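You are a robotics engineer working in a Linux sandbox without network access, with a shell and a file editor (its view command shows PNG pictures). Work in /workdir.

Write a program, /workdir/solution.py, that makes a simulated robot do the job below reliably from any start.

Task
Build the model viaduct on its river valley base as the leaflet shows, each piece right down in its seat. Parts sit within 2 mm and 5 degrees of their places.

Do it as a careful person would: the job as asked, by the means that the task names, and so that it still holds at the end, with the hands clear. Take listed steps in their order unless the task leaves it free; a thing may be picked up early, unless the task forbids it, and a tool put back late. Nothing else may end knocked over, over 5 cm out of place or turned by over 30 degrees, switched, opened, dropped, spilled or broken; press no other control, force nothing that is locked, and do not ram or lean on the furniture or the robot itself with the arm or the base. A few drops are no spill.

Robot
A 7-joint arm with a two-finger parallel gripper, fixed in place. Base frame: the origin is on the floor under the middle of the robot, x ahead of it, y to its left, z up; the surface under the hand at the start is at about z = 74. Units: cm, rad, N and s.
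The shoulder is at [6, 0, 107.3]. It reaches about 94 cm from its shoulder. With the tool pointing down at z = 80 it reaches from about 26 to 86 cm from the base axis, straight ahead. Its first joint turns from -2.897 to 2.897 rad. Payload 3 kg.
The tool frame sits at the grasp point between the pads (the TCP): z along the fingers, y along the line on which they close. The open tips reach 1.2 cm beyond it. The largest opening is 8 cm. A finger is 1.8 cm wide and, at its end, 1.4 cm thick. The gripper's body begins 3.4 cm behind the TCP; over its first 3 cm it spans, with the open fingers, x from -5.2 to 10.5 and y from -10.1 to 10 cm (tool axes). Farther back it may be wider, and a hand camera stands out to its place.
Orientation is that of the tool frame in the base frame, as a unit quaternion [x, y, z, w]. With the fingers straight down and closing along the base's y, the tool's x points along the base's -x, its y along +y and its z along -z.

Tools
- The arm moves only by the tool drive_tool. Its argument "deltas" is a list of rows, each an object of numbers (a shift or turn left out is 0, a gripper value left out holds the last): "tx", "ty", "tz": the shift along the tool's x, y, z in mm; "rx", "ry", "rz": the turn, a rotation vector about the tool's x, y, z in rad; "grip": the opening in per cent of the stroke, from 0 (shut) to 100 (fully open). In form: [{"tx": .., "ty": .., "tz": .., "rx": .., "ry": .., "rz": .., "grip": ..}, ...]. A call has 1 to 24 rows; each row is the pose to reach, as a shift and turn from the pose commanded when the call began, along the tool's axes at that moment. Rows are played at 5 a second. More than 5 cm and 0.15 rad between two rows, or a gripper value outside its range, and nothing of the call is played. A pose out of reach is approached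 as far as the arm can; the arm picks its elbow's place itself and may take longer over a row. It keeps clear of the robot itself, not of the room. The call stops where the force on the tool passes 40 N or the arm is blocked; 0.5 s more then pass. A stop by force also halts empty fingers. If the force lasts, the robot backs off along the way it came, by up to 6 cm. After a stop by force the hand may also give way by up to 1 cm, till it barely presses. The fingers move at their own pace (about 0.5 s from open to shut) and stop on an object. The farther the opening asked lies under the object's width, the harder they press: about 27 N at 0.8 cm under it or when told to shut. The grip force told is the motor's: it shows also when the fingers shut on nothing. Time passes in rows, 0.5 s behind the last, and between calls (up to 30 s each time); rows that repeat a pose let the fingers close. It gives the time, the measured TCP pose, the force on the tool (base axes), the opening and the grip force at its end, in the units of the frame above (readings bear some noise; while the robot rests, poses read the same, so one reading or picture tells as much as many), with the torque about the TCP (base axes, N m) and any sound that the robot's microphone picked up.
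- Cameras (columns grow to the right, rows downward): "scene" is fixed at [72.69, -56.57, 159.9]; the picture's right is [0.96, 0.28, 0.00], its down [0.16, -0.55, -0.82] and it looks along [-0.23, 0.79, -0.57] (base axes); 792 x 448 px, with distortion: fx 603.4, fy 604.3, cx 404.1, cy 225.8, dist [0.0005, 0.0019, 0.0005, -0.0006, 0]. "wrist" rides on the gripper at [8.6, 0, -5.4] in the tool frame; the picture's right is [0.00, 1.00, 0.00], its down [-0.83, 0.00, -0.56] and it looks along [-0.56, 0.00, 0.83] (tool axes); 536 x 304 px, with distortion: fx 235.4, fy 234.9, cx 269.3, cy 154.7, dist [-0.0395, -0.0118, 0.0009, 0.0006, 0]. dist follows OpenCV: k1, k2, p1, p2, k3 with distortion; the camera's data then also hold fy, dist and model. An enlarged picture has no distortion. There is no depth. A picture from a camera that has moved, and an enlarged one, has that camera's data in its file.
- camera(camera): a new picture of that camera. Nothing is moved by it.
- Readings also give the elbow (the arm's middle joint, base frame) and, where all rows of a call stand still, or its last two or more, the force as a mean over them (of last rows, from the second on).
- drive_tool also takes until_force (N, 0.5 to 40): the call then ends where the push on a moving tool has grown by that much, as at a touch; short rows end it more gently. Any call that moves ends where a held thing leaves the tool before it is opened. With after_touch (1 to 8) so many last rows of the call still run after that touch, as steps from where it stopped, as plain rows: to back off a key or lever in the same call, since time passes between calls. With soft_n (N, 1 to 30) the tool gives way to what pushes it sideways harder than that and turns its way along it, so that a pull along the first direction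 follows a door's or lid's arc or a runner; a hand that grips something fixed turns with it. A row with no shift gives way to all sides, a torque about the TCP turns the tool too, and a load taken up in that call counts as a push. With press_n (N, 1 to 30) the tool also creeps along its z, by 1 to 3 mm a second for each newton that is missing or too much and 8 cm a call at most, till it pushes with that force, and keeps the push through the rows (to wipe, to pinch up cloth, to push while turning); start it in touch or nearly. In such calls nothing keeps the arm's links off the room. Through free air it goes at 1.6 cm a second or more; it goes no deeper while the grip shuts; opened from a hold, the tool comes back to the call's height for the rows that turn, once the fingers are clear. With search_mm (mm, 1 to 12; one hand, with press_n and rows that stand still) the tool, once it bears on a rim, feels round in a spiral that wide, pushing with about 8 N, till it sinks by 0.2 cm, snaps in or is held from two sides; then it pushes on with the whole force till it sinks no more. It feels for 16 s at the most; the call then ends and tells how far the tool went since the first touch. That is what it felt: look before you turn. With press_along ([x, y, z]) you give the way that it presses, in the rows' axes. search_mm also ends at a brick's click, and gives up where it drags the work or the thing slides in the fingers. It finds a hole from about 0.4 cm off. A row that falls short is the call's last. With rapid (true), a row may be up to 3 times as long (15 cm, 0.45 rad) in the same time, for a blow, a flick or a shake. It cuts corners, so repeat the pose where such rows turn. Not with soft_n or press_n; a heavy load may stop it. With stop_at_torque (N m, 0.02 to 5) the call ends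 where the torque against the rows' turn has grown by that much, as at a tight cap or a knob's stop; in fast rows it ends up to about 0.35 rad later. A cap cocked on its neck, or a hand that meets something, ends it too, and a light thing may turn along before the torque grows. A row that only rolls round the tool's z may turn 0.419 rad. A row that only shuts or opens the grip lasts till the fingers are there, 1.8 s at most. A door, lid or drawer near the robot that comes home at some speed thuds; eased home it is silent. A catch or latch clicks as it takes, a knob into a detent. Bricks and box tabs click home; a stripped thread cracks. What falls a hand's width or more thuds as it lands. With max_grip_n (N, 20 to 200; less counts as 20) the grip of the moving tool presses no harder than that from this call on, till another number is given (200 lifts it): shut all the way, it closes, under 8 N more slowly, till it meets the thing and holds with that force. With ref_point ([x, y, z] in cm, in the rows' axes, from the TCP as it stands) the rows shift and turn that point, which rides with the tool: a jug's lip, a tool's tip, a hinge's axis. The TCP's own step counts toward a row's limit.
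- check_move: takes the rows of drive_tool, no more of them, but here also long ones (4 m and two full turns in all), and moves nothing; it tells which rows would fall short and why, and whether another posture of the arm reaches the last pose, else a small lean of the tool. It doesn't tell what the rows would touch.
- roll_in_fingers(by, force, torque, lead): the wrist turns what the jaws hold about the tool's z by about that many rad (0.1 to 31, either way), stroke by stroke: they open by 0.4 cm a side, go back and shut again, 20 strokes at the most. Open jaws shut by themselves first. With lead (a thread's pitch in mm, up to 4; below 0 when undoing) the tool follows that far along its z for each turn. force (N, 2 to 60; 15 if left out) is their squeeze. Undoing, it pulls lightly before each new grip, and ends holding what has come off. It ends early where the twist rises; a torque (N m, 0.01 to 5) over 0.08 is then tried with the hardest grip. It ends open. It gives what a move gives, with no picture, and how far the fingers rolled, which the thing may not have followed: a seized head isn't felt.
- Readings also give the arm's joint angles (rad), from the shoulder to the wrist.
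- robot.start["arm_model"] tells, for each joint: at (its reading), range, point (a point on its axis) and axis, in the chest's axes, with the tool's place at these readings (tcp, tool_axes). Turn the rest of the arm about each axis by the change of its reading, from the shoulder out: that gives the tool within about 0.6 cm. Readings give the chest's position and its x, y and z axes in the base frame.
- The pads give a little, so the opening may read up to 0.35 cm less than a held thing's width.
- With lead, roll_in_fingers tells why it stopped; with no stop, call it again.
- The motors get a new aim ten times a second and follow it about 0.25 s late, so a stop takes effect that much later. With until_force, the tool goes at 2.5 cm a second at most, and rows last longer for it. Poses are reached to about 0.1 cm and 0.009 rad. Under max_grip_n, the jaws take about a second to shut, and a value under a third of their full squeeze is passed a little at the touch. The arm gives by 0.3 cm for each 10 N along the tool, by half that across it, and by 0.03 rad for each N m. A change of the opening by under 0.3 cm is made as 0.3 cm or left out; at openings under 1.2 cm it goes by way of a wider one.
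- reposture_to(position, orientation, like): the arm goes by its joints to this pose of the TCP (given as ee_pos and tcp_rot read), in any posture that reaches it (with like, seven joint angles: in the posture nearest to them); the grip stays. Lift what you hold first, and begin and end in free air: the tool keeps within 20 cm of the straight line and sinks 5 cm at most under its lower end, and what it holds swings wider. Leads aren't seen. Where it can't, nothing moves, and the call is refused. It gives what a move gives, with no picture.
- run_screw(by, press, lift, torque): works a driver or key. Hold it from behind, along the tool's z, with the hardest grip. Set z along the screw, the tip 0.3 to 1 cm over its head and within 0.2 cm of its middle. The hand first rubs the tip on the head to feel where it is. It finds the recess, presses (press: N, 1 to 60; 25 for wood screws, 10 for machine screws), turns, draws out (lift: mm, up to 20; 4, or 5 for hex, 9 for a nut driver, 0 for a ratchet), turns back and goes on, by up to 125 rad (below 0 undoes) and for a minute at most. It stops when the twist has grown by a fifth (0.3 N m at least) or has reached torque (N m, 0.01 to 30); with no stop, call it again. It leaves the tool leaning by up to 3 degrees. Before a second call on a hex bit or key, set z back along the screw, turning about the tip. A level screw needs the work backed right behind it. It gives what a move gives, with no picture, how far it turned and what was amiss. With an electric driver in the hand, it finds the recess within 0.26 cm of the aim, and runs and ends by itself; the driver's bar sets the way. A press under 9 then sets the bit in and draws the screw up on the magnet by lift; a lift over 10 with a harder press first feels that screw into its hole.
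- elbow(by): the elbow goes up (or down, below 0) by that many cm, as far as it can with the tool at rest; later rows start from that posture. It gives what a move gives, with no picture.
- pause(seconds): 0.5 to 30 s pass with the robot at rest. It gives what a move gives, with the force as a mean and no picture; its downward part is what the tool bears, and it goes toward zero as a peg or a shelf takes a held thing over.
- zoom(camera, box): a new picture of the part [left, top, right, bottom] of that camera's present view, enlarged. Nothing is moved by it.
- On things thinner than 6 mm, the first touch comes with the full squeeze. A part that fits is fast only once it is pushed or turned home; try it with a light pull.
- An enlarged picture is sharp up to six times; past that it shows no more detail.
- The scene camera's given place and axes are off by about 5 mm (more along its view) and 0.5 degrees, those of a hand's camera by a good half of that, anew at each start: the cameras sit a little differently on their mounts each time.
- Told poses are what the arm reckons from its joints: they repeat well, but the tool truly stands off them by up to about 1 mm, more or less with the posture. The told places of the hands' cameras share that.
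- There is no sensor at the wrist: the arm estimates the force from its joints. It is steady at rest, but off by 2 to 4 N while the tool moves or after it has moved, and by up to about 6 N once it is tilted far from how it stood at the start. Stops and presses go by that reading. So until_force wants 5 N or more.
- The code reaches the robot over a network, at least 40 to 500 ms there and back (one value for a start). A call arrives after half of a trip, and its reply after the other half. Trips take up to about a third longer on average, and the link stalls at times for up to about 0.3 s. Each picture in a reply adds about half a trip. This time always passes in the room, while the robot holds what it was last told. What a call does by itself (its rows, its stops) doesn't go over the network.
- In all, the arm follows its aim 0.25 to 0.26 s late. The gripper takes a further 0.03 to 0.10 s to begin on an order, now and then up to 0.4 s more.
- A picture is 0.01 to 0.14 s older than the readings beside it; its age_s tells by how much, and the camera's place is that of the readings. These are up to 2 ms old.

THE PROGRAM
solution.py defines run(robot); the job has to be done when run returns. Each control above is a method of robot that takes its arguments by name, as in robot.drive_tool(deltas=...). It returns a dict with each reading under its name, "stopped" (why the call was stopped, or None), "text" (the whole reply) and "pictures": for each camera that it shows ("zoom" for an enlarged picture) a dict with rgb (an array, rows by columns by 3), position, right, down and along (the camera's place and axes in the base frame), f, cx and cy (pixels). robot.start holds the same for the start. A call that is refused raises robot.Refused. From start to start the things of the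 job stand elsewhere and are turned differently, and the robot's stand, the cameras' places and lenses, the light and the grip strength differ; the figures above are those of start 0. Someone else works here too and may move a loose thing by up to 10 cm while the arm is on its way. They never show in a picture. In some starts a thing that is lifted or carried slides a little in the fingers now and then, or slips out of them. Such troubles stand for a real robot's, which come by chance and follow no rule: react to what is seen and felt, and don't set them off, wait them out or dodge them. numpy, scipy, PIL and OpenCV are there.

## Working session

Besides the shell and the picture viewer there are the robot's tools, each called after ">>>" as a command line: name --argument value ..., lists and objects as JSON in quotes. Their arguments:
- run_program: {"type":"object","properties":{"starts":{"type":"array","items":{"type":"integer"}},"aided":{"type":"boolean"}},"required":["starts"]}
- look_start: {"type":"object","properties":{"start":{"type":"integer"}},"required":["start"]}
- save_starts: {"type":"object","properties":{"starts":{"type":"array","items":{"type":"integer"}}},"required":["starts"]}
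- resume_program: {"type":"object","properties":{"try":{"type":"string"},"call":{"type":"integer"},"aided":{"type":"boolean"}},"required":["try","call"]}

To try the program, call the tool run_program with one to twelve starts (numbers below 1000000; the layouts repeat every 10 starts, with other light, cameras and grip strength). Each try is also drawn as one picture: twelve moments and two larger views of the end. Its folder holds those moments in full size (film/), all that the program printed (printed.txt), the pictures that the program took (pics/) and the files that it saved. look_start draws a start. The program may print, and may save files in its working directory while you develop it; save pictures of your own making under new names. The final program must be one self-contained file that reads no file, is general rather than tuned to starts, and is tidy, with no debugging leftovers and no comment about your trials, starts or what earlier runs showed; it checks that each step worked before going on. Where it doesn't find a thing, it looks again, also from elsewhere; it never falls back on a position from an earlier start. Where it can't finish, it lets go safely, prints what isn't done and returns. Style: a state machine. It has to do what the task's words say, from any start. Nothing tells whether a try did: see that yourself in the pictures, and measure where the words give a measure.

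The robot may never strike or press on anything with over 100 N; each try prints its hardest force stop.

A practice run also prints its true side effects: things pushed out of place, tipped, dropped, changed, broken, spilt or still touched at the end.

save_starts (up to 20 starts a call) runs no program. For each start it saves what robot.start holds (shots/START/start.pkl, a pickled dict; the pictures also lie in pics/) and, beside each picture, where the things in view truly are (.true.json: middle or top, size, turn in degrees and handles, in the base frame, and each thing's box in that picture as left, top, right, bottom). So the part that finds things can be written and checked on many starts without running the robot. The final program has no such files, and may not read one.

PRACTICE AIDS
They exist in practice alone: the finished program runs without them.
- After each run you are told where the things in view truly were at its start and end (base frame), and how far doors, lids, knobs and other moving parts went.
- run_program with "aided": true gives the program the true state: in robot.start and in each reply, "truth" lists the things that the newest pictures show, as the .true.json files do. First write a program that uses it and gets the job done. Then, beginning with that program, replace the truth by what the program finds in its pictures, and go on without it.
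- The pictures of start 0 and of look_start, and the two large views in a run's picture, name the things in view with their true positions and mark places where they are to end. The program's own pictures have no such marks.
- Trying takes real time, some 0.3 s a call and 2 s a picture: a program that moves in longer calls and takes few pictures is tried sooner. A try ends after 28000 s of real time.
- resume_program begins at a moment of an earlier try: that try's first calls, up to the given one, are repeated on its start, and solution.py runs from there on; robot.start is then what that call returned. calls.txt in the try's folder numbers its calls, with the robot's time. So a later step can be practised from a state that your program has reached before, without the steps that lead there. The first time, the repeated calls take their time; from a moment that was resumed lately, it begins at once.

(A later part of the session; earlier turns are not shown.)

```bash
cd /workdir; cat dev/sight.py
```

```text
# ---------------------------------------------------------------- edge matching

# How much the features vary within one surface, and how far a real edge's step may be from the expected.
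GRAIN, SHADING = np.float32([0.09, 0.028, 0.02]), np.float32([0.27, 0.075, 0.048])
SEEN = 0.52


class Edges:
    """The visible, contrasting edges of some bodies in one view, cut into short pieces."""

    def __init__(self, rendering, bodies, piece=14.0):
        view = self.view = rendering.view
        ends = view.crop(np.vstack([apply(body.pose, body.shape.points)[body.shape.edges[:, :2]] for body in bodies]))
        faces = np.vstack([body.shape.edges[:, 2:] + rendering.first[body] for body in bodies])
        owner = np.repeat(np.arange(len(bodies)), [len(body.shape.edges) for body in bodies])
        local = view.local(ends)
        span = np.diff(view.pixels(local), axis=1)[:, 0]
        length = np.linalg.norm(span, axis=1)
        counts = np.where((local[..., 2].min(axis=1) > 1) & (length > 7), np.ceil(length / piece), 0).astype(int)
        edge = np.repeat(np.arange(len(counts)), counts)
        rank = np.arange(len(edge)) - np.repeat(np.cumsum(counts) - counts, counts)
        trim = (1.5 / length[edge])[:, None]
        along = trim + (1 - 2 * trim) * (rank[:, None] + np.linspace(0.07, 0.93, 7)) / counts[edge, None]
        along /= along + (1 - along) * local[edge, 1:, 2] / local[edge, :1, 2]
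        points = ends[edge, :1] + along[..., None] * (ends[edge, 1:] - ends[edge, :1])
        local = view.local(points)
        pixels = view.pixels(local)
        normal = span[edge, ::-1] * (-1, 1) / length[edge, None]

        near, far = (np.array([rendering.at(pixels + side * gap * normal[:, None]) for side in (-1, 1)])
                     for gap in (1.4, 3.0))
        owned = ((near == faces[edge, :1]) | (near == faces[edge, 1:])).any(axis=0)
        hidden = (np.einsum("spkj,pkj->spk", rendering.planes[near], local) > 1 + 0.06 / local[..., 2]).any(axis=0)
        looks = rendering.features
        step = (looks[near[1]] + looks[far[1]] - looks[near[0]] - looks[far[0]]) / 2
        expected = np.sort(step, axis=1)[:, 3]
        clean = np.linalg.norm(looks[near] - looks[far], axis=-1).max(axis=0) < 0.22
        alike = np.linalg.norm(step - expected[:, None], axis=-1) < 0.25
        good = owned & ~hidden & alike & view.inside(pixels, 5)
        keep = (good.sum(axis=1) >= 5) & (contrast(expected) > 3.5)

        self.share = good[keep] / good[keep].sum(axis=1, keepdims=True)
        self.samples, self.normal, self.expected = pixels[keep], normal[keep], expected[keep]
        self.owner = owner[edge[keep]]
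        self.trust = np.where((good & clean).sum(axis=1) >= 5, 1.0, 0.25)[keep] * (contrast(self.expected) / 4 - 0.6).clip(0, 1)
        self.points = np.einsum("pk,pkj->pj", self.share, points[keep])
        middle = view.local(self.points)
        slope = np.column_stack([self.normal, -(self.normal * middle[:, :2]).sum(axis=1) / middle[:, 2]])
        self.gradient = (slope * view.f / middle[:, 2:]) @ view.pose[:3, :3].T

    def jacobian(self, frame):
        """Pixels across each piece for a small twist about `frame`, in that frame's axes."""
        lever = np.cross(self.points - frame[:3, 3], self.gradient)
        return np.hstack([self.gradient @ frame[:3, :3], lever @ frame[:3, :3]])

    def read(self, reach):
        """For each piece and offset across it: the exact place of a colour step there, and its score."""
        if not len(self.points):
            return np.zeros((2, 0, 2 * reach + 1))
        offsets = np.arange(-reach - 4, reach + 5)
        grid = self.samples[:, :, None] + offsets[:, None] * self.normal[:, None, None]
        values = sample(self.view.rgb, grid.reshape(len(grid), -1, 2)).reshape(*grid.shape[:3], 3)
        looks = features(np.einsum("pk,pkoc->poc", self.share, values))
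        score = step_score((looks[:, 6:-2] + looks[:, 7:-1] - looks[:, 1:-7] - looks[:, 2:-6]) / 2,
                           self.expected[:, None])
        light = np.einsum("pk,pkoc->poc", self.share, 255 * (values / 255) ** GAMMA)
        change = gaussian_filter1d(light, 0.8, axis=1, order=1)
        direction = light[:, 6:-2] - light[:, 2:-6]
        direction /= np.linalg.norm(direction, axis=2, keepdims=True) + 1e-6
        left, mid, right = ((change[:, k:k + 2 * reach + 1] * direction).sum(axis=2) for k in (3, 4, 5))
        peak = (mid >= left) & (mid > right) & (mid > 0.2)
        fraction = np.where(peak, 0.5 * (left - right) / np.minimum(left - 2 * mid + right, -1e-6), 0)
        return np.array([offsets[4:-4] + fraction, peak * score * self.trust[:, None]])


def contrast(step):
    return np.linalg.norm(step / GRAIN, axis=-1)


def step_score(seen, expected):
    """The chance that a colour step is the expected edge, rather than texture or some other edge."""
    size, miss = np.minimum(seen ** 2 @ GRAIN ** -2, 60), (seen - expected) ** 2 @ SHADING ** -2
    ratio = (3 + size) / (3 + miss)
    return 1 - 1 / (1 + ratio * ratio * ratio / 45)


def nearest_steps(steps, predicted, width):
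    shifts, scores = steps
    weights = scores / (1 + ((shifts - predicted[:, None]) / width) ** 2) ** 2
    best = np.arange(len(predicted)), weights.argmax(axis=1)
    return shifts[best], weights[best]


def solve(steps, jacobian, sigma, so_far, start, width):
    """Robust least squares: the change of the unknowns that lays the pieces on the steps."""
    change = start
    for tolerance in np.geomspace(width, 1.2, 5):
        shifts, weights = nearest_steps(steps, jacobian @ change, tolerance)
        weighted = jacobian.T * weights / tolerance ** 2
        change = np.linalg.solve(weighted @ jacobian + np.diag(sigma ** -2), weighted @ shifts - so_far / sigma ** 2)
    return change


def sweep(steps, jacobian, sigma, spread):
    """Tries a grid over the three least known unknowns; gives the best and the grid's pitch in pixels."""
    axes = [axis for axis in np.argsort(-spread)[:3] if spread[axis] > 1.5]
    if not axes:
        return np.zeros(6), 1.5
    counts = np.ceil(spread[axes] / 1.5).clip(1, 10).astype(int)
    pitch = max(1.5, (spread[axes] / counts).max())
    grid = np.zeros((np.prod(2 * counts + 1), 6))
    ticks = [np.linspace(-2.5, 2.5, 2 * count + 1) * sigma[axis] for axis, count in zip(axes, counts)]
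    grid[:, axes] = np.stack(np.meshgrid(*ticks), axis=-1).reshape(-1, len(axes))
    lag = np.arange(-int(1.5 * pitch), int(1.5 * pitch) + 1)
    scores = grey_dilation(steps[1], structure=-0.35 * (lag[None] / pitch) ** 2, mode="constant").clip(0)
    rows = np.arange(0, len(scores), len(scores) // 500 + 1)
    columns = (grid @ jacobian[rows].T + scores.shape[1] / 2).astype(int).clip(0, scores.shape[1] - 1)
    total = scores[rows, columns].sum(axis=1) - 0.3 * ((grid / sigma) ** 2).sum(axis=1)
    return grid[total.argmax()], pitch


def locate(views, group, scene, frame, sigma):
    """Moves a group of bodies as one till its edges meet those in the views.

    `sigma` tells how far it may be off, as a twist about `frame`. The result, from 0 to 1, is the
    share of the expected edges that were found, lowered if those that fix one direction are missing."""
    sigma, total = np.maximum(sigma, 1e-4), np.zeros(6)
    scene = [body for body in scene if body not in group] + list(group)
    for stage in range(3):
        edges = [Edges(Rendering(view, scene), group) for view in views]
        jacobian = np.vstack([found.jacobian(frame) for found in edges])
        if len(jacobian) < 8:
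            return 0.0
        spread = 2.5 * sigma * np.percentile(np.abs(jacobian), 97, axis=0)
        reach = int(np.clip(np.linalg.norm(spread) + 4, 6, 70)) if stage == 0 else (8, 4)[stage - 1]
        steps = np.concatenate([found.read(reach) for found in edges], axis=1)
        start, width = sweep(steps, jacobian, sigma, spread) if stage == 0 else (np.zeros(6), 3.0 / stage)
        change = solve(steps, jacobian, sigma, total, start, width)
        total += change
        motion = frame @ twist_pose(change) @ inverse(frame)
        frame = motion @ frame
        for body in group:
            body.pose = motion @ body.pose
    weights = nearest_steps(steps, jacobian @ change, 1.6)[1]
    trust = np.concatenate([found.trust for found in edges])
    found, expected = (jacobian.T * share @ jacobian + np.diag(2 / sigma ** 2) for share in (weights, trust))
    return float(min(weights.sum() / trust.sum(), eigh(found, expected, eigvals_only=True)[0] + 0.25))


def refit(views, group, scene, frame, priors, least=0.45):
    """Locates bodies near their known poses. On failure they stay as they were.

    `priors` are the ways in which they may be off, the likeliest first. A later one has to fit clearly better."""
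    before = best = [body.pose for body in group]
    for rank, sigma in enumerate(priors):
        quality = locate(views, group, scene, frame, sigma)
        if 0.25 < quality and (rank or quality < 0.7):
            moved = group[0].pose @ inverse(before[0]) @ frame
            quality = locate(views, group, scene, moved, np.min(priors, axis=0) / 2)
        if quality > (max(least, SEEN) if rank else least):
            least, best = quality + 0.08, [body.pose for body in group]
        for body, place in zip(group, before):
            body.pose = place
        if least > 0.68:
            break
    for body, place in zip(group, best):
        body.pose = place
    return best is not before


def turn_to_fit(views, part, scene, margin=0.0):
    """Turns a thing end for end if the views show it better that way round. True if it was turned."""
    fits = []
    for place in (part.pose, part.pose @ HALF_TURN):
        part.pose = place
        for spread in (0.3, 0.15):
            quality = locate(views, [part], scene, pose(part.middle), spread * np.array([1, 1, 0.2, 0.01, 0.01, 0.1]))
        fits.append((quality, part.pose))
    turned = fits[1][0] > fits[0][0] + margin
    part.pose = fits[turned][1]
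    return turned


def brightness(view, points):
    return features(sample(view.rgb, view.project(points)[None]))[0, :, 0]


def in_sight(views, body, scene):
    return sum(Edges(Rendering(view, scene), [body]).trust.sum() for view in views) > 20


def calibrate(views, bodies, known):
    """Fits bodies that lie at known heights and the hand camera's seat on its mount, all together.

    `known` is the mount's correction so far. Gives the further correction."""
    first = 3 * len(bodies)
    sigma = np.r_[[0.5, 0.5, 0.03] * len(bodies), (0.3, 0.3, 0.5), [0.005] * 3, ([0.03] * 3 + [0.0008] * 3) * len(views)]
    total = np.zeros(len(sigma))
    total[first:first + 6] = pose_twist(known)
    correction = np.eye(4)
    for reach, width in ((12, 6.0), (7, 3.0), (4, 2.0)):
        blocks, steps = [], []
        for index, view in enumerate(views):
            edges = Edges(Rendering(view, bodies), bodies)
            rows = np.zeros((len(edges.points), len(sigma)))
            for number, body in enumerate(bodies):
                own = edges.owner == number
                rows[own, 3 * number:3 * number + 3] = edges.jacobian(pose(body.middle))[own][:, [0, 1, 5]]
            for column in (first, first + 6 + 6 * index):
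                rows[:, column:column + 6] = -edges.jacobian(view.pose)
            blocks.append(rows)
            steps.append(edges.read(reach))
        change = solve(np.concatenate(steps, axis=1), np.vstack(blocks), sigma, total, np.zeros(len(sigma)), width)
        total += change
        for body, (x, y, yaw) in zip(bodies, change[:first].reshape(-1, 3)):
            body.pose = pose(body.middle) @ flat_pose(x, y, 0, yaw) @ pose(-body.middle) @ body.pose
        shared, *own = change[first:].reshape(-1, 6)
        correction = correction @ twist_pose(shared)
        for view, twist in zip(views, own):
            view.pose = view.pose @ twist_pose(shared + twist)
    return correction


# ---------------------------------------------------------------- searching

SECTORS = 16


@lru_cache(maxsize=None)
def template(kind, rest, backdrop, sector):
    """Pairs of points on either side of a lying thing's edges, seen from one sector, and the steps between them."""
    body = Body(kind.shape, kind.rests[rest])
    azimuth, elevation = (sector % SECTORS) * 2 * np.pi / SECTORS, (sector // SECTORS + 0.5) * np.pi / 12
    along = -np.array([np.cos(azimuth) * np.cos(elevation), np.sin(azimuth) * np.cos(elevation), np.sin(elevation)])
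    right = unit(np.cross(along, UP))
    distance, scale = 30 + 2 * kind.shape.radius, 4 / kind.grain
    size = int(2.6 * kind.shape.radius * scale) + 20
    camera = pose(body.middle - distance * along, np.column_stack([right, np.cross(along, right), along]))
    view = View(np.zeros((size, size, 3)), distance * scale, (size / 2, size / 2), camera)
    rendering = Rendering(view, [body], backdrop)
    image = cv2.GaussianBlur(rendering.features[rendering.labels].astype(np.float32), (0, 0), 1.4)
    slopes = np.stack([cv2.Sobel(image, cv2.CV_32F, 1, 0), cv2.Sobel(image, cv2.CV_32F, 0, 1)], axis=-2)
    strength = np.linalg.norm(slopes, axis=(2, 3)) * (rendering.labels > 0)
    pixels = []
    while not pixels or (len(pixels) < 48 and strength.max() > 0.5):
        pixels.append(np.unravel_index(strength.argmax(), strength.shape)[::-1])
        cv2.circle(strength, tuple(map(int, pixels[-1])), max(4, size // 22), 0, -1)
    pixels = np.array(pixels)
    normal = np.linalg.svd(slopes[pixels[:, 1], pixels[:, 0]])[0][..., 0]
    inner, outer = (sample(image, (pixels + side * 4 * normal)[None])[0] for side in (-1, 1))
    rays = view.rays(pixels.astype(float))
    depth = 1 / np.einsum("ij,ij->i", rays, rendering.planes[rendering.at(pixels)]).clip(1e-3)
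    points = apply(camera, rays * depth.clip(30, 30 + 4 * kind.shape.radius)[:, None])
    across = normal @ camera[:3, :2].T * kind.grain
    clear = contrast(outer - inner) > 4
    return (points - across)[clear], (points + across)[clear], (outer - inner)[clear]


def scan(views, kind, rest, backdrop, spots, yaws):
    """Rates each pairing of a yaw and a spot by how much of the thing's outline the views show there."""
    total, weight = np.zeros((2, len(yaws), len(spots)))
    for view in views:
        shown = np.flatnonzero(view.inside(view.project(spots), -20) & (view.local(spots)[:, 2] > 5))
        if not len(shown):
            continue
        sight = view.pose[:3, 3] - spots[shown] - UP * kind.rests[rest][2, 3]
        distance = np.linalg.norm(sight, axis=1)
        blur = 0.35 * kind.grain * view.f / np.median(distance)
        image = cv2.GaussianBlur(features(view.rgb).astype(np.float32), (0, 0), max(blur, 0.5))
        band = (np.arcsin(sight[:, 2] / distance) / (np.pi / 12)).astype(int).clip(0, 5)
        origins = view.local(spots[shown]).astype(np.float32)
        for row, yaw in enumerate(yaws):
            azimuth = np.round((np.arctan2(sight[:, 1], sight[:, 0]) - yaw) * SECTORS / 2 / np.pi).astype(int)
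            sectors = band * SECTORS + azimuth % SECTORS
            axes = (turn(UP * yaw).T @ view.pose[:3, :3]).astype(np.float32)
            for sector in np.unique(sectors):
                *sides, expected = template(kind, rest, backdrop, int(sector))
                if len(expected) < 6:
                    continue
                members = np.flatnonzero(sectors == sector)[:30000]
                inner, outer = (view.pixels(origins[members, None] + side.astype(np.float32) @ axes) for side in sides)
                seen = view.inside(inner, 2)
                scores = step_score(sample(image, outer) - sample(image, inner), expected) * seen
                total[row, shown[members]] += scores.mean(axis=1)
                weight[row, shown[members]] += seen.mean(axis=1)
    return total / np.maximum(weight + 0.3, 1.0)


def spots_in(frame, length, width, pitch):
    """A grid over a rectangle about a frame's origin."""
    x, y = (np.linspace(-size / 2, size / 2, int(size / pitch) + 1) for size in (length, width))
    return apply(frame, np.stack(np.meshgrid(x, y, 0.0), axis=-1).reshape(-1, 3))


def search(views, kind, scene, ground, count=1, yaws=None, rests=(0,), tilt=0.0, least=0.45):
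    """Finds up to `count` things of a kind that lie clear of the known ones.

    `ground` holds the spots where they may lie, by the material there; `tilt` is how far they may be propped up."""
    pitch = 1.2 * kind.grain / kind.shape.radius
    guesses = []
    for rest, (backdrop, spots) in product(rests, ground.items()):
        full = np.pi if kind.reversible and rest == 0 else 2 * np.pi
        turns = np.linspace(0, full, int(full / pitch) + 1, endpoint=False) if yaws is None else yaws
        scores = scan(views, kind, rest, backdrop, spots, turns)
        for _ in range(3 * count + 4):
            row, column = np.unravel_index(scores.argmax(), scores.shape)
            guesses.append((scores[row, column], flat_pose(*spots[column], turns[row]), rest))
            similar = np.cos(turns - turns[row]) > np.cos(4 * pitch)
            scores[np.ix_(similar, np.linalg.norm(spots - spots[column], axis=1) < 4 * kind.grain)] = 0
    guesses = [(score, frame, Part(kind, frame @ kind.rests[rest])) for score, frame, rest in guesses if score > 0.12]
    guesses = [guess for guess in sorted(guesses, key=lambda guess: -guess[0]) if not guess[2].overlaps(scene, 0.2 + 8 * tilt)]
    sigma = np.array([0.6 * kind.grain, 0.6 * kind.grain, 0.04 + 3 * tilt, tilt, tilt, 0.7 * pitch])
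    fitted = [(score + locate(views, [part], scene, frame, sigma), frame, part)
              for score, frame, part in guesses[:3 * (count + len(rests) + 1)]]
    found = []
    for rating, frame, part in sorted(fitted, key=lambda entry: -entry[0]):
        if len(found) < count and rating > least and not part.overlaps(scene + found):
            if locate(views, [part], scene + found, frame, sigma / 2.5) > least:
                if not kind.reversible:
                    turn_to_fit(views, part, scene + found)
                found.append(part)
    return found
```

```bash
cd /workdir; cat dev/arm.py dev/bench.py
```

```text
# ---------------------------------------------------------------- the robot

FINGER = Shape([(block(0, 0.72, 1.85, 1.44, -0.95, 1.2), "rubber"),
                (loft((0, 1.0, 2.0, 1.1, -0.9), (0, 1.95, 2.1, 1.4, -3.4)), "metal")])
PALM = Shape([
    (block(0, 0, 4.2, 20.2, -10.5, -3.4), "metal"), (block(-4.1, 0, 2.2, 3.0, -8.2, -4.1), "rubber"),
    (apply(pose((8.6, 0, -5.4), turn((0, -0.6, 0))), block(0, 0, 2.4, 2.4, -2.5, 0)), "rubber"),
    (loft((5.0, 0, 6.0, 1.0, -9.6), (8.5, 0, 1.5, 1.0, -6.5)), "rubber"),
    (extrude([(4.8 * np.cos(a), 4.8 * np.sin(a)) for a in np.arange(8) * np.pi / 4], 2, -27, -10.5), "metal"),
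])
FINGER_SKIN, PALM_SKIN = FINGER.skin(0.35), PALM.skin(0.9)
PAD = np.array([(x, 0, z) for x in np.linspace(-0.85, 0.85, 18) for z in np.linspace(-0.9, 1.15, 21)])
PAD_AREA, STROKE = 3.9, 8.0


def finger_poses(gap):
    return [flat_pose(0, gap / 2, 0), flat_pose(0, -gap / 2, 0, np.pi)]


def finger_skin(gap):
    return np.vstack([apply(place, FINGER_SKIN) for place in finger_poses(gap)])


def raised(place, height):
    return pose(UP * height) @ place


def clasp(kind, box, axis, tool):
    """The grip that comes nearest to a tool pose while the hand stays off the part and the ground, or None."""
    low, high = box.min(axis=0), box.max(axis=0)
    width = high[axis] - low[axis]
    lies = {number: lie @ tool for number, lie in enumerate(kind.lies)}
    lies = {number: place for number, place in lies.items() if place[2, 2] < -0.55 and abs(place[2, 1]) < 0.2}
    if not lies:
        return None
    back = max((room - apply(place, points)[:, 2].min()) / -place[2, 2] for place in lies.values()
               for room, points in ((0.15, finger_skin(width + 1.8)), (0.75, PALM_SKIN)))
    part = Body(kind.shape, np.eye(4))
    for more in np.arange(0, 2.5, 0.4):
        drawn = tool @ pose(-UP * (max(back, 0) + more))
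        pad = apply(drawn, PAD)
        area = PAD_AREA * np.mean(((pad > low) & (pad < high)).all(axis=1))
        if area < min(0.8, 0.36 * (high - low).min() ** 2):
            break
        if (part.distance(apply(drawn, PALM_SKIN), 0.5).min() > 0.35
                and part.distance(apply(drawn, finger_skin(width + 0.35)), 0.1).min() > 0):
            cost = 1 / np.sqrt(area) + np.linalg.norm(drawn[:3, 3] - kind.shape.centroid) / 3
            return Grip(drawn, width, cost + 3 * min(1 + place[2, 2] for place in lies.values()), lies)
    return None


@lru_cache(maxsize=None)
def all_round(kind):
    """Grips from all sides of a part. Those that serve in two lies can turn it from one to the other."""
    grips = []
    angles = np.radians(np.add.outer((0, 90, 180, 270), (0, 20, 35, 45, 55, 70))).ravel()
    for axis, box in kind.clasps:
        middle, size = box.mean(axis=0), np.ptp(box, axis=0)
        spans = (size / 2 - 0.7).clip(0) * (np.arange(3) != axis)
        sites = product(*(np.unique(np.linspace(-span, span, 5 if span > 3 else 3)) for span in spans))
        for site, side, angle in product(sites, SIDES, angles):
            closing = side * np.eye(3)[axis]
            along = turn(closing * angle) @ np.eye(3)[axis - 1]
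            tool = pose(middle + site, np.column_stack([np.cross(closing, along), closing, along]))
            grips.append(clasp(kind, box, axis, tool))
    return sorted(filter(None, grips), key=lambda grip: grip.cost)


def stopover_plans(kind, lie):
    """Yields (grips, next lie, grips to go on with) for a part in some lie, first what brings it nearest to upright."""
    easiest = sorted(kind.grips, key=lambda grip: grip.cost)[:2]
    if lie == 0:
        yield kind.grips, 0, easiest
    grips, turns = all_round(kind), [0] + [np.inf] * (len(kind.lies) - 1)
    for grip in grips * 3:
        for number in grip.lies:
            turns[number] = min(turns[number], 1 + min(turns[other] for other in grip.lies))
    for goal in np.argsort(turns):
        if turns[goal] < turns[lie] or goal == lie:
            onward = {tuple(grip.tool[:3, :3].round(1).flat): grip for grip in grips[::-1]
                      if goal in grip.lies and min(turns[other] for other in grip.lies) < turns[goal]}
            yield [grip for grip in grips if {lie, goal} <= grip.lies], goal, list(onward.values()) if goal else easiest


class Arm:
    """Straight moves of the tool, and what the arm can reach. `tool` is the measured pose, `aim` the commanded."""

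    WRIST_RANGE = np.radians((-190, 102))

    def __init__(self, robot):
        self.robot = robot
        model = robot.start["arm_model"]
        points, tcp, axis = np.array(model["point"]), np.array(model["tcp"]), np.array(model["axis"][6])
        self.shoulder = points[0] + robot.start["chest position"]
        self.links = np.linalg.norm(points[3] - points[0]), np.linalg.norm(points[4] - points[3])
        self.hand_length = (tcp - points[4]) @ axis
        self.wrist_offset = np.linalg.norm(np.cross(tcp - points[4], axis))
        self.note(robot.start)
        self.aim = self.tool

    def note(self, reply):
        self.tool = pose(reply["ee_pos"], Rotation.from_quat(reply["tcp_rot"]).as_matrix())
        self.gap, self.squeeze = reply["finger_gap"], reply["gripper_force"]
        self.stopped = reply["stopped"]

    def wrist(self, tool):
        inward = unit(apply(inverse(tool), self.shoulder) * (1, 1, 0))
        return apply(tool, inward * self.wrist_offset - UP * self.hand_length)

    def posture(self, tool):
        """The reach that is left at a tool pose, and about how far the last joint is turned there."""
        x, y, z = apply(inverse(tool), self.shoulder) + UP * self.hand_length
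        spare = sum(self.links) - np.hypot(np.hypot(x, y) - self.wrist_offset, z)
        return spare, (-np.arctan2(y, x) + 1.25 * np.pi) % (2 * np.pi) - 1.25 * np.pi

    def forearm_room(self, tool, points):
        """How far points are from the wrist and the forearm, taken to run straight to the shoulder."""
        wrist = self.wrist(tool)
        along = unit(self.shoulder - wrist)
        nearest = wrist + np.outer(((points - wrist) @ along).clip(0), along)
        return np.linalg.norm(points - nearest, axis=1).min() - 7.0

    def bend(self, tool):
        """About how far the hand is bent down from the line of the forearm, with the elbow up."""
        (upper, fore), line = self.links, self.wrist(tool) - self.shoulder
        distance = np.linalg.norm(line)
        corner = np.arccos(np.clip((fore ** 2 + distance ** 2 - upper ** 2) / (2 * fore * distance), -1, 1))
        forearm = np.arcsin(line[2] / distance) - corner - 0.21
        return forearm - np.arctan2(tool[2, 2], tool[:2, 2] @ unit(line[:2]))

    def strain(self, tool):
        """A cost for working at a tool pose and just over it; infinite where the arm cannot."""
        spare, wrist = self.posture(tool)
        spare = min(spare, self.posture(raised(tool, 5))[0])
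        if not (0.7 < spare < 48 and tool[2, 2] < -0.55 and self.WRIST_RANGE[0] < wrist < self.WRIST_RANGE[1]):
            return np.inf
        bend = self.bend(tool)
        cramp = 1.5 * max(0.0, 2.5 - spare) + 4 * max(0.0, 0.7 + tool[2, 2]) + 6 * max(0.0, 0.25 - bend)
        return cramp + 0.25 * wrist ** 2 if bend > -0.3 and self.wrist(tool)[2] > TABLE + 9.5 else np.inf

    def within_reach(self, tool, spare=0.7):
        """The pose itself or, if that is too far out, one drawn towards the shoulder."""
        tool = tool.copy()
        for _ in range(4):
            tool[:2, 3] += unit((self.shoulder - tool[:3, 3])[:2]) * max(0.0, spare - self.posture(tool)[0])
        return tool

    def path(self, start, goal, step):
        """Poses from start to goal, eased at both ends, that turn the way the last joint allows."""
        bearings = [np.arctan2(*(end[:2, 3] - self.shoulder[:2])[::-1]) for end in (start, goal)]
        swing = (bearings[1] - bearings[0] + np.pi) % (2 * np.pi) - np.pi
        swing -= self.posture(goal)[1] - self.posture(start)[1]
        rest = turn_vector(start[:3, :3].T @ turn(-UP * swing) @ goal[:3, :3])
        direct = turn_vector(start[:3, :3].T @ goal[:3, :3])
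        if np.linalg.norm(direct) < 1.0:
            swing, rest = 0.0, direct
        shift = goal[:3, 3] - start[:3, 3]
        count = int(1.3 * max(np.linalg.norm(shift) / step, (abs(swing) + np.linalg.norm(rest)) / 0.13)) + 1
        shares = np.arange(1, count + 1) / count
        shares -= 0.3 * np.sin(2 * np.pi * shares) / (2 * np.pi)
        return [pose(start[:3, 3] + share * shift, turn(UP * swing * share) @ start[:3, :3] @ turn(rest * share))
                for share in shares]

    def follow(self, poses, opening=None, touching=False, **options):
        """Drives through poses. False if the move was cut short."""
        for first in range(0, len(poses), 24):
            rows = []
            for place in poses[first:first + 24]:
                twist = pose_twist(inverse(self.aim) @ place) * (10, 10, 10, 1, 1, 1)
                rows.append(dict(zip(("tx", "ty", "tz", "rx", "ry", "rz"), twist.tolist())))
                if opening is not None:
                    rows[-1]["grip"] = float(np.clip(100 * opening / STROKE, 0, 100))
            self.note(self.robot.drive_tool(deltas=rows, **options))
            if self.stopped or offset(self.tool, place) > 1.0:
                self.aim = self.tool
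                return False
            # Single landings scatter, so only a part of each miss is taken to be the arm's bias.
            self.aim = place if touching else place @ twist_pose(0.4 * pose_twist(inverse(place) @ self.tool))
        return True

    def move(self, goal, step=3.0, opening=None, **options):
        return self.follow(self.path(self.aim, goal, step), opening, **options)

    def slide(self, shift, step=3.0, **options):
        """Moves without touching the orientation, which the arm keeps better than it finds it."""
        return self.move(pose(shift) @ self.aim, step, **options)

    def nudge(self, goal, axis):
        """A fine correction. The arm skips or rounds up tiny steps, so it goes by way of a small roll about an axis."""
        detour = pose(goal[:3, 3] + UP * 0.25, turn(axis * 0.03) @ goal[:3, :3])
        return self.follow(self.path(self.aim, detour, 0.5) + [goal], until_force=8)

    def feel_down(self):
        """Presses straight down. On a rim, the hand feels round in a small spiral till what it holds drops in."""
        self.follow([self.aim] * 2, press_n=10, search_mm=3, press_along=(-self.aim[2, :3]).tolist())
        self.aim = self.tool

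    def set_opening(self, opening):
        self.follow([self.aim] * 2, opening)

    def holds(self, width):
        return width - 0.4 < self.gap < width + 0.3 and self.squeeze > 5


def camera_pose(picture):
    axes = np.column_stack([picture["right"], picture["down"], picture["along"]])
    return pose(picture["position"], Rotation.from_matrix(axes).as_matrix())


class Cameras:
    """Takes undistorted, enlarged pictures, with the cameras' poses corrected as far as they are known."""

    def __init__(self, robot, arm):
        self.robot, self.arm = robot, arm
        self.frames = {name: View(picture["rgb"], picture["f"], (picture["cx"], picture["cy"]), camera_pose(picture))
                       for name, picture in robot.start["pictures"].items()}
        self.mount = inverse(arm.tool) @ self.frames["wrist"].pose
        self.correction = {"wrist": np.eye(4), "scene": np.eye(4)}

    def correct(self, camera, motion):
        self.correction[camera] = self.correction[camera] @ motion

    def look(self, camera, points=None, largest=3.0):
        """The camera's whole view, or that part of it which holds some points."""
        frame = self.frames[camera]
        if camera == "wrist":
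            frame.pose = self.arm.tool @ self.mount
        size = np.array([frame.width, frame.height], float)
        middle, half = size / 2, size / 2
        if points is not None:
            pixels = frame.project(points).clip(0, size)
            low, high = pixels.min(axis=0), pixels.max(axis=0)
            half = size / 2 * np.clip(((high - low + 24) / size).max(), 1 / largest, 1)
            middle = np.clip((low + high) / 2, half, size - half)
        picture = self.robot.zoom(camera=camera, box=np.r_[middle - half, middle + half].tolist())["pictures"]["zoom"]
        told = camera_pose(picture)
        view = View(picture["rgb"], picture["f"], (picture["cx"] - 0.5, picture["cy"] - 0.5),
                    told @ self.correction[camera])
        if camera == "wrist":
            self.arm.tool = told @ inverse(self.mount)
        view.screens = [Body(FINGER, self.arm.tool @ place) for place in finger_poses(self.arm.gap)]
        return view

    def aimed(self, target, camera_yaw, lean, height):
        """The tool pose, at a height over a point, from which the hand camera looks at that point."""
        tool = pose(rotation=tool_axes(camera_yaw, lean))
        camera = tool @ self.mount
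        tool[:3, 3] = target - camera[:3, 3] + camera[:3, 2] * (height + camera[2, 3]) / camera[2, 2]
        return self.arm.within_reach(tool, 2.0)


# ---------------------------------------------------------------- the bench, and planning


def cheapest_first(rated):
    return sorted((entry for entry in rated if entry[0] < np.inf), key=lambda entry: entry[0])


class Transfer:
    """One piece's way to its seat (`step` is its place in the leaflet) or to a stopover on a tray.

    `gripped` is the part's pose in the tool's frame since it last moved in the fingers, `held` the latest measure."""

    def __init__(self, part, grip, openings, goal, step=None):
        self.part, self.grip, self.goal, self.step = part, grip, goal, step
        self.taking, self.leaving = openings
        self.origin, self.tries = part.pose, 0
        self.gripped = self.held = inverse(grip.tool)


class Bench:
    """What is known of the things on the table, and how the hand can get at them."""

    def __init__(self, arm):
        self.arm = arm
        self.base, self.trays, self.loose, self.built = None, [], [], {}

    @property
    def model(self):
        return [self.base, *self.built.values()] if self.base else []

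    @property
    def things(self):
        return self.model + self.trays + self.loose

    @property
    def next_step(self):
        return min(set(range(len(LEAFLET))) - set(self.built), default=None)

    def others(self, part):
        return [thing for thing in self.things if thing is not part]

    def seat(self, step):
        return self.base.pose @ LEAFLET[step][1]

    def lay_flat(self, base_pose):
        """Puts the base, with all that is built on it, level on the table."""
        self.base.pose = flat_pose(*base_pose[:2, 3], TABLE, yaw_of(base_pose))
        for step, part in self.built.items():
            part.pose = self.seat(step)

    def enter(self, part, step):
        self.loose.remove(part)
        self.built[step] = part
        self.lay_flat(self.base.pose)

    def bed(self, part):
        """Lays a part that is nearly level, and nearly on the ground, exactly so."""
        level = part.turned(turn_onto(part.up, UP))
        level = raised(level, -self.room(apply(level, part.kind.skin), self.model + self.trays))
        if offset(level, part.pose, part.shape.hull) < 0.27:
            part.pose = level

    def missing(self, kind):
        wanted = sum(piece is kind and step not in self.built for step, (piece, _) in enumerate(LEAFLET))
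        return wanted - sum(part.kind is kind for part in self.loose)

    def ground(self, middle, radius, pitch):
        """Spots round a point on which something could lie, by the material there."""
        size = int(2 * radius / pitch) + 1
        camera = pose((*middle[:2], TABLE + 2000), tool_axes(0))
        view = View(np.zeros((size, size, 3)), 2000 / pitch, (size / 2, size / 2), camera)
        rendering = Rendering(view, self.model + self.trays + [Body(TOP, pose(UP * TABLE))])
        pixels = np.indices((size, size)).reshape(2, -1).T
        pixels = pixels[np.linalg.norm(pixels - view.centre, axis=1) < size / 2]
        faces, rays = rendering.at(pixels), view.rays(pixels)
        spots = apply(camera, rays / np.einsum("ij,ij->i", rays, rendering.planes[faces])[:, None])
        materials = rendering.materials[faces]
        return {MATERIALS[index]: spots[materials == index] for index in set(materials)}

    def room(self, points, scene):
        return min([points[:, 2].min() - TABLE] + [body.distance(points, 1.5).min() for body in scene])

    def headroom(self, points, scene, margin):
        """How far points have to rise to be over everything that stands near or under them."""
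        rise = TABLE + margin - points[:, 2].min()
        for body in scene:
            corners = body.corners
            sides = ConvexHull(corners[:, :2]).equations
            over = (points[:, :2] @ sides[:, :2].T + sides[:, 2]).max(axis=1) < margin
            if over.any():
                rise = max(rise, corners[:, 2].max() + margin - points[over, 2].min())
        return rise

    def opening(self, part, grip, scene):
        """How wide the fingers can open round a part where it is; None if the hand or arm has no room there."""
        tool = part.in_jaws(grip) @ grip.tool
        palm = apply(tool, PALM_SKIN)
        if self.room(palm, scene) < 0.6 or part.distance(palm).min() < 0.25:
            return None
        if self.arm.forearm_room(tool, np.vstack([body.corners for body in scene])) < 1.0:
            return None
        for play in (1.8, 1.2, 0.7, 3.2):
            gap = min(grip.width + play, STROKE)
            fingers = apply(tool, finger_skin(gap))
            way_in = np.vstack([fingers + UP * height for height in (0, 1.5, 3)])
            if self.room(way_in, scene) > 0.12 and part.distance(way_in, 0.5).min() > 0.12:
                return gap
        return None

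    def ways_to_take(self, part, grips, scene):
        """Yields (cost, grip, opening), the easiest first."""
        rated = [(grip.cost + self.arm.strain(part.in_jaws(grip) @ grip.tool), grip) for grip in grips]
        for cost, grip in cheapest_first(rated):
            opening = self.opening(part, grip, scene)
            if opening:
                yield cost, grip, opening

    def neighbours(self, step):
        """The sides, along the viaduct, at which a seat is hemmed in, and how high over it."""
        kind, seat = LEAFLET[step][0], self.seat(step)
        skin = apply(raised(seat, kind.entry + 0.3), kind.skin)
        found = {side: part.corners[:, 2].max() - seat[2, 3] for side, part in product(SIDES, self.built.values())
                 if part.distance(skin + self.base.pose[:3, 0] * side * 0.3, 0.1).min() < 0}
        return list(found), max(found.values(), default=0.0)

    def to_seat(self, parts, step):
        """The easiest way to carry one of some parts straight to a seat."""
        kind, rated = LEAFLET[step][0], []
        in_the_way = {part for part in self.loose if part.overlaps([Part(kind, self.seat(step))], depth=0)}
        parts = [part for part in parts if part.kind is kind and part.lie == 0 and in_the_way <= {part}]
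        for part, end, grip in product(parts, kind.ends, kind.grips):
            cost = sum(self.arm.strain(place @ grip.tool) for place in (part.in_jaws(grip), self.seat(step) @ end))
            rated.append((cost + grip.cost, part, end, grip))
        for _, part, end, grip in cheapest_first(rated):
            scene = self.others(part)
            taking = self.opening(part, grip, scene)
            leaving = taking and self.opening(Part(kind, self.seat(step) @ end), grip, scene)
            if leaving:
                return Transfer(part, grip, (taking, leaving), LEAFLET[step][1] @ end, step)
        return None

    def free_places(self, part, lie):
        """Poses on the trays at which a part would lie clear of everything else."""
        kind, scene = part.kind, self.others(part)
        for tray in self.trays:
            length, width = tray.shape.high[:2] * 2
            for yaw in np.arange(12) * np.pi / 6:
                lying = flat_pose(0, 0, TRAY, yaw) @ kind.lies[lie]
                span = np.abs(apply(lying, kind.shape.hull)[:, :2]).max(axis=0) * 2 + 1
                if span[0] > length or span[1] > width:
                    continue
                for spot in spots_in(np.eye(4), length - span[0], width - span[1], 2.5):
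                    place = tray.pose @ pose(spot) @ lying
                    skin = apply(place, kind.skin)
                    skin = skin[skin[:, 2] < TABLE + TRAY + 1.5] + UP * 0.3
                    if tray.distance(skin).min() > 0.15 and all(
                            body.distance(skin, 1.5).min() >= 1.5 for body in scene if body is not tray):
                        yield place

    def placing(self, part, ways, lie, onward):
        """The easiest of some ways to lay a part on a tray such that one of the onward grips can take it there."""
        scene, rated = self.others(part), []
        for place in self.free_places(part, lie) if ways and onward else ():
            later, then = min(((self.arm.strain(place @ grip.tool) + grip.cost, grip) for grip in onward),
                              key=lambda entry: entry[0])
            later += 0.02 * offset(place, part.pose)
            rated += [(later + cost + self.arm.strain(place @ grip.tool), place, grip, taking, then)
                      for cost, grip, taking in ways if later < np.inf]
        for _, place, grip, taking, then in cheapest_first(rated):
            stand_in = Part(part.kind, place)
            leaving = self.opening(stand_in, grip, scene)
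            if leaving and self.opening(stand_in, then, scene):
                return Transfer(part, grip, (taking, leaving), place)
        return None

    def to_stopover(self, parts):
        """A way to move the first movable of some parts to where, and how, it is better to take."""
        for part in parts:
            for grips, lie, onward in stopover_plans(part.kind, part.lie) if part.stopovers < 6 else ():
                ways = list(islice(self.ways_to_take(part, grips, self.others(part)), 6))
                transfer = self.placing(part, ways, lie, onward)
                if transfer:
                    return transfer
        return None

    def shut_in(self, step):
        """The loose parts that can be taken now, but no longer once a step is done."""
        piece = Part(LEAFLET[step][0], self.seat(step))
        return [part for part in self.loose if part.kind is not piece.kind and part.lie == 0
                and not any(self.ways_to_take(part, part.kind.grips, self.others(part) + [piece]))
                and any(self.ways_to_take(part, part.kind.grips, self.others(part)))]

    def strays(self):
        """The loose parts that have fallen over or lie on the model."""
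        into_base = inverse(self.base.pose)
        return [part for part in self.loose if part.lie or
                (np.abs(apply(into_base @ part.pose, part.kind.skin)) < self.base.shape.high + 0.5)[:, :2].all(1).any()]

    def plan(self, step):
        """The next transfer towards a step. Strays, and parts that the step would shut in, come first."""
        strays = self.strays()
        parts = [part for part in self.loose if part.kind is LEAFLET[step][0]]
        return (self.to_seat(strays, step) or self.to_stopover(strays + self.shut_in(step))
                or self.to_seat(parts, step) or self.to_stopover(parts))
```

```bash
cd /workdir; sed -n 1,290p dev/builder.py
```

```text
# ---------------------------------------------------------------- the state machine

# Where the hand camera looks from, in the base's frame: the point looked at, camera yaw and lean in degrees.
STATIONS = [(-28, -6, 290, 0), (-14, -6, 345, 12), (0, -10, 270, -15), (14, -6, 195, 0),
            (34, -8, 230, 12), (34, -8, 310, 0)]

# The ways in which a pose may be off, as shifts and turns, the likeliest first.
LYING = np.array([(0.3, 0.3, 0.06, 0.003, 0.003, 0.03), (1.2, 1.2, 0.06, 0.003, 0.003, 0.12)])
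PROPPED = np.maximum(LYING, (0, 0, 0.2, 0.03, 0.03, 0))
STANDING = np.array([(0.12, 0.12, 0.08, 0.003, 0.003, 0.005), (0.5, 0.5, 0.08, 0.003, 0.003, 0.02)])
PUSHED_ASIDE = np.vstack([STANDING, (1.8, 1.8, 0.08, 0.003, 0.003, 0.075)])
SEATED = np.array([(0.15, 0.15, 0.2, 0.02, 0.02, 0.02), (0.6, 0.6, 0.8, 0.08, 0.08, 0.08)])
GRIPPED = np.array([(0.08, 0.07, 0.06, 0.012, 0.008, 0.012), (0.3, 0.07, 0.4, 0.012, 0.05, 0.012)])
HELD = np.array([(0.03, 0.05, 0.2, 0.012, 0.008, 0.012), (0.03, 0.05, 0.7, 0.012, 0.008, 0.012),
                 (0.06, 0.05, 0.1, 0.012, 0.06, 0.012), (0.6, 0.07, 1.5, 0.012, 0.12, 0.012)])
SHAKEN = np.vstack([(0.1, 0.05, 0.3, 0.012, 0.05, 0.012), HELD[[0, 3]]])

PUSH = 14.0
RETRY_SHIFTS = 0.08 * np.array([(0, 0, 0), (0, 0, 0), (0, 1, 0), (0, -1, 0), (1, 0, 0), (-1, 0, 0)])


class Builder:
    """Each state is a method that does one thing, checks it and returns the state that follows."""

    def __init__(self, robot):
        self.arm = Arm(robot)
        self.cameras = Cameras(robot, self.arm)
        self.bench = Bench(self.arm)
        self.job, self.carrying = None, False
        self.last_seen, self.searches = {}, 0
        self.surveyed = self.door_known = False
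        self.setbacks, self.fresh_starts = Counter(), Counter()

    def run(self):
        state = self.find_base
        while state:
            state = self.advance(state)

    def advance(self, state):
        try:
            return state()
        except self.arm.robot.Refused as refusal:
            print(f"The robot refused: {refusal}")
            return None if state == self.give_up else self.start_afresh

    def setback(self, reason, limit, state):
        """Goes on with a state, unless the same thing has gone wrong too often for the present step."""
        key = reason, len(self.bench.built)
        self.setbacks[key] += 1
        if self.setbacks[key] <= limit:
            return state
        print(f"Trouble: {reason}.")
        return self.start_afresh

    def lose(self, part, reason, where=None):
        """Forgets a part, so that it is looked for round its last place or another point."""
        self.bench.loose.remove(part)
        self.last_seen[part.kind] = part.middle if where is None else where.copy()
        self.carrying, self.searches = False, 0
        self.door_known &= part.kind is not HUT
        return self.setback(f"the {part.kind.name} {reason}", 5, self.seek)

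    def slipped_out(self):
        return self.lose(self.job.part, "slipped out", self.arm.tool[:3, 3])

    # ---- moving

    def outline(self, tool):
        """Points on the hand and on what it carries, with the tool at a pose."""
        points = [PALM_SKIN, finger_skin(self.arm.gap)]
        if self.carrying:
            points.append(apply(self.job.held, self.job.part.kind.skin))
        return apply(tool, np.vstack(points))

    def above(self, tool, margin):
        obstacles = self.bench.others(self.job.part if self.carrying else None)
        return raised(tool, max(0.0, self.bench.headroom(self.outline(tool), obstacles, margin)))

    def rise_to(self, height):
        """Lifts the empty hand to at least a height over the table, and opens it."""
        arm = self.arm
        arm.move(arm.within_reach(raised(arm.aim, max(0.0, TABLE + height - arm.aim[2, 3]))))
        arm.set_opening(STROKE)

    def travel(self, goal, opening=None):
        """Up, across over everything that stands in between, and down to a pose."""
        arm = self.arm
        height = max(self.above(place, 2.5)[2, 3] for place in [arm.aim] + arm.path(arm.aim, goal, 4.0))
        start, end = (arm.within_reach(raised(place, height - place[2, 3])) for place in (arm.aim, goal))
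        return arm.follow(arm.path(arm.aim, start, 3.0) + arm.path(start, end, 4.5) + arm.path(end, goal, 3.0), opening)

    def target(self):
        job = self.job
        return job.goal if job.step is None else self.bench.base.pose @ job.goal

    def hover(self, height, aside=0.0):
        """The tool pose that holds the part over its goal, shifted along the viaduct by `aside`."""
        shift = (aside, 0, height) + RETRY_SHIFTS[self.job.tries % len(RETRY_SHIFTS)]
        return pose(self.bench.base.pose[:3, :3] @ shift) @ self.target() @ inverse(self.job.held)

    def height_left(self):
        return (self.arm.tool @ self.job.held - self.target())[2, 3]

    def dropped(self):
        return not self.arm.holds(self.job.grip.width)

    # ---- looking

    def pictures_of(self, points):
        return [self.cameras.look("wrist"), self.cameras.look("wrist", points)]

    def tour(self, tools):
        """Pictures of the hand camera from some poses, taken in the handier order."""
        if offset(tools[-1], self.arm.tool) < offset(tools[0], self.arm.tool):
            tools = tools[::-1]
        views = []
        for tool in tools:
            self.travel(self.above(tool, 2.5))
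            views.append(self.cameras.look("wrist"))
        return views

    def close_look(self, points, camera_yaw):
        """Pictures of some points, slantwise from one side."""
        views = self.tour([self.cameras.aimed(points.mean(axis=0), camera_yaw, 0.2, 6)])
        return views + [self.cameras.look("wrist", points)]

    def refit_part(self, views, part, frame=None, scale=1.0):
        level = part.up[2] > 0.9997
        frame = flat_pose(*part.middle, yaw_of(part.pose)) if frame is None else frame
        found = refit(views, [part], self.bench.things, frame, (LYING if level else PROPPED) * scale)
        if found and not level:
            self.bench.bed(part)
        return found

    def refit_model(self, views, frame, priors=STANDING):
        return refit(views, self.bench.model, self.bench.things, frame, priors)

    def calibrate(self, views):
        self.cameras.correct("wrist", calibrate(views, self.bench.things, self.cameras.correction["wrist"]))

    # ---- taking stock

    def find_base(self):
        arm, bench = self.arm, self.bench
        spots = spots_in(flat_pose(*arm.shoulder[:2], TABLE), 176, 176, 1.5)
        spots = spots[np.abs(np.linalg.norm(spots[:, :2] - arm.shoulder[:2], axis=1) - 60) < 28]
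        for camera in ("scene", "wrist"):
            for base in search([self.cameras.look(camera)], BASE, [], {"table": spots}, least=0.35):
                reverse = bench.built and base.pose[:3, 0] @ bench.base.pose[:3, 0] < 0
                bench.base = base
                bench.lay_flat(base.pose @ HALF_TURN if reverse else base.pose)
                return self.survey
        return self.setback("the base is not to be seen", 4, self.look_round)

    def look_round(self):
        """Swings the hand aside, high over the table, which gives both cameras a new view."""
        arm, tries = self.arm, sum(self.setbacks.values())
        self.rise_to(36)
        bearing = np.arctan2(*(arm.aim[:2, 3] - arm.shoulder[:2])[::-1]) + 0.35 * tries * (-1) ** tries
        place = np.r_[arm.shoulder[:2] + 48 * np.array([np.cos(bearing), np.sin(bearing)]), TABLE + 36]
        arm.move(pose(place, tool_axes(bearing + np.pi)))
        return self.find_base

    def survey(self):
        """Finds the base exactly, then the trays and the pieces on them."""
        bench, height = self.bench, 24 + 3 * self.fresh_starts[len(self.bench.built)]
        self.rise_to(height)
        bench.trays, bench.loose = [], []
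        origin = bench.base.pose
        views = self.tour([self.cameras.aimed(apply(origin, (x, y, 0)), yaw_of(origin) + np.radians(yaw),
                                              np.radians(lean), height) for x, y, yaw, lean in STATIONS])
        locate(views, bench.model, [], origin, STANDING[0] * (7, 7, 3, 1, 1, 5))
        bench.lay_flat(bench.base.pose)
        self.calibrate(views)
        if not self.refit_model(views, origin):
            self.cameras.correction["wrist"] = np.eye(4)
            return self.setback("the base is not to be seen", 4, self.look_round)
        if not bench.built and turn_to_fit(views, Part(BASE, bench.base.pose), [], 0.02):
            bench.lay_flat(bench.base.pose @ HALF_TURN)
            return self.setback("the base's front is in doubt", 2, self.survey)
        spots = spots_in(bench.base.pose @ flat_pose(0, -8, 0), 110, 50, 1.5)
        for tray_kind, kinds in TRAYS.items():
            best = []
            guesses = search(views, tray_kind, bench.things, {"table": spots}, 3, least=0.2)
            for tray, end in product(guesses, tray_kind.ends):
                best = max(best, self.search_tray(views, Part(tray_kind, tray.pose @ end)), key=len)
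                if len(best) > sum(map(bench.missing, kinds)):
                    break
            if best:
                bench.trays.append(best[0])
                bench.loose += best[1:]
                self.last_seen = {kind: best[0].middle for kind in kinds} | self.last_seen
                spots = spots[best[0].distance(spots, 6.0) > 5]
        self.calibrate(views)
        self.surveyed, self.door_known, self.searches = True, False, 0
        return self.select

    def search_tray(self, views, tray):
        """The tray, followed by the pieces that stand square on it."""
        found = [tray]
        for kind in filter(self.bench.missing, TRAYS[tray.kind]):
            if kind is PARAPET:
                spots = apply(tray.pose, [(x, y, TRAY) for x, y in HOLDERS])
            else:
                spots = spots_in(raised(tray.pose, TRAY), *tray.shape.high[:2] * 2, kind.grain)
            yaws = yaw_of(tray.pose) + np.arange(2 if kind.reversible else 4) * np.pi / 2
            found += search(views, kind, self.bench.things + found, {"wood": spots}, self.bench.missing(kind), yaws)
        return found

    def seek(self):
        """Looks for missing pieces, in whatever way they lie, in widening circles and from new sides."""
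        arm, bench, step = self.arm, self.bench, self.bench.next_step
        radius, height = 14 + 7 * self.searches, 21 + 3 * self.searches
        middle = np.r_[self.last_seen.get(next(filter(bench.missing, PIECES)), bench.base.middle)[:2], TABLE + 1]
        inward = np.arctan2(*(arm.shoulder - middle)[1::-1])
        sides = (-55, 45, 135) if self.searches % 2 == 0 else (-85, 0, 95, 170)
        self.rise_to(height)
        views = self.tour([self.cameras.aimed(middle, inward - np.radians(side), 0.0, height) for side in sides])
        for part in list(bench.loose):
            near = np.linalg.norm((part.middle - middle)[:2]) < radius
            if near and in_sight(views, part, bench.things) and not self.refit_part(views, part):
                bench.loose.remove(part)
                self.last_seen[part.kind] = part.middle
        part = self.try_place(views, LEAFLET[step][0], bench.seat(step))
        if part and offset(part.pose, bench.seat(step), part.shape.hull) < 0.25:
            bench.enter(part, step)
        if self.job:
            self.try_place(views, self.job.part.kind, self.job.origin)
        for kind in filter(bench.missing, PIECES):
            ground = bench.ground(middle, radius, kind.grain)
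            for part in search(views, kind, bench.things, ground, bench.missing(kind),
                               rests=range(len(kind.rests)), tilt=0.05):
                bench.bed(part)
                bench.loose.append(part)
        self.searches += 1
        return self.select

    def try_place(self, views, kind, place):
        """Looks for a missing piece at a likely place. Gives the piece, or None."""
        bench, guess = self.bench, Part(kind, place)
        if bench.missing(kind) and refit(views, [guess], bench.things, place, SEATED, SEEN):
            if not guess.overlaps(bench.loose):
                bench.loose.append(guess)
                return guess
        return None

    def look_at_door(self):
        """Tells the hut's front from its back."""
        hut = next(part for part in self.bench.loose if part.kind is HUT)
        if apply(inverse(hut.pose), self.arm.shoulder)[1] < 0:
            hut.pose = hut.pose @ HALF_TURN
        views = self.close_look(hut.corners, yaw_of(hut.pose) + np.pi / 2)
        if not self.refit_part(views, hut):
            return self.lose(hut, "is not where it was")
        door, wall = brightness(views[-1], apply(hut.pose @ HALF_TURN, DOOR_AND_WALL))
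        if door > wall + 0.3:
            hut.pose = hut.pose @ HALF_TURN
        self.door_known = True
        return self.select

    # ---- taking a piece

    def select(self):
        bench, step = self.bench, self.bench.next_step
        if not self.surveyed:
            if self.fresh_starts[len(bench.built)] > 2:
                return self.give_up
            return self.survey if bench.base else self.find_base
        if step is None:
            return self.last_look
        if self.searches < 3 and any(map(bench.missing, PIECES)):
            return self.seek
        kind = LEAFLET[step][0]
        if kind is HUT and not self.door_known and any(part.lie == 0 for part in bench.loose):
            return self.look_at_door
        self.job = bench.plan(step)
        if not self.job:
            return self.setback(f"no {kind.name} can be taken", 0, self.select)
        return self.look_at_end if self.job.part.kind is TRACK else self.approach

    def look_at_end(self):
        """Finds where the long track lies lengthwise."""
        part = self.job.part
        tool = part.pose @ self.job.grip.tool
        views = self.tour([self.above(raised(tool @ pose((17, 0, 0)), 7), 2.5)])
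        end = pose(apply(tool, (19, 0, 0)), part.pose[:3, :3])
        if not self.refit_part(views, part, end, (3, 1, 1, 1, 0.3, 0.3)):
            return self.lose(part, "is not where it was")
```

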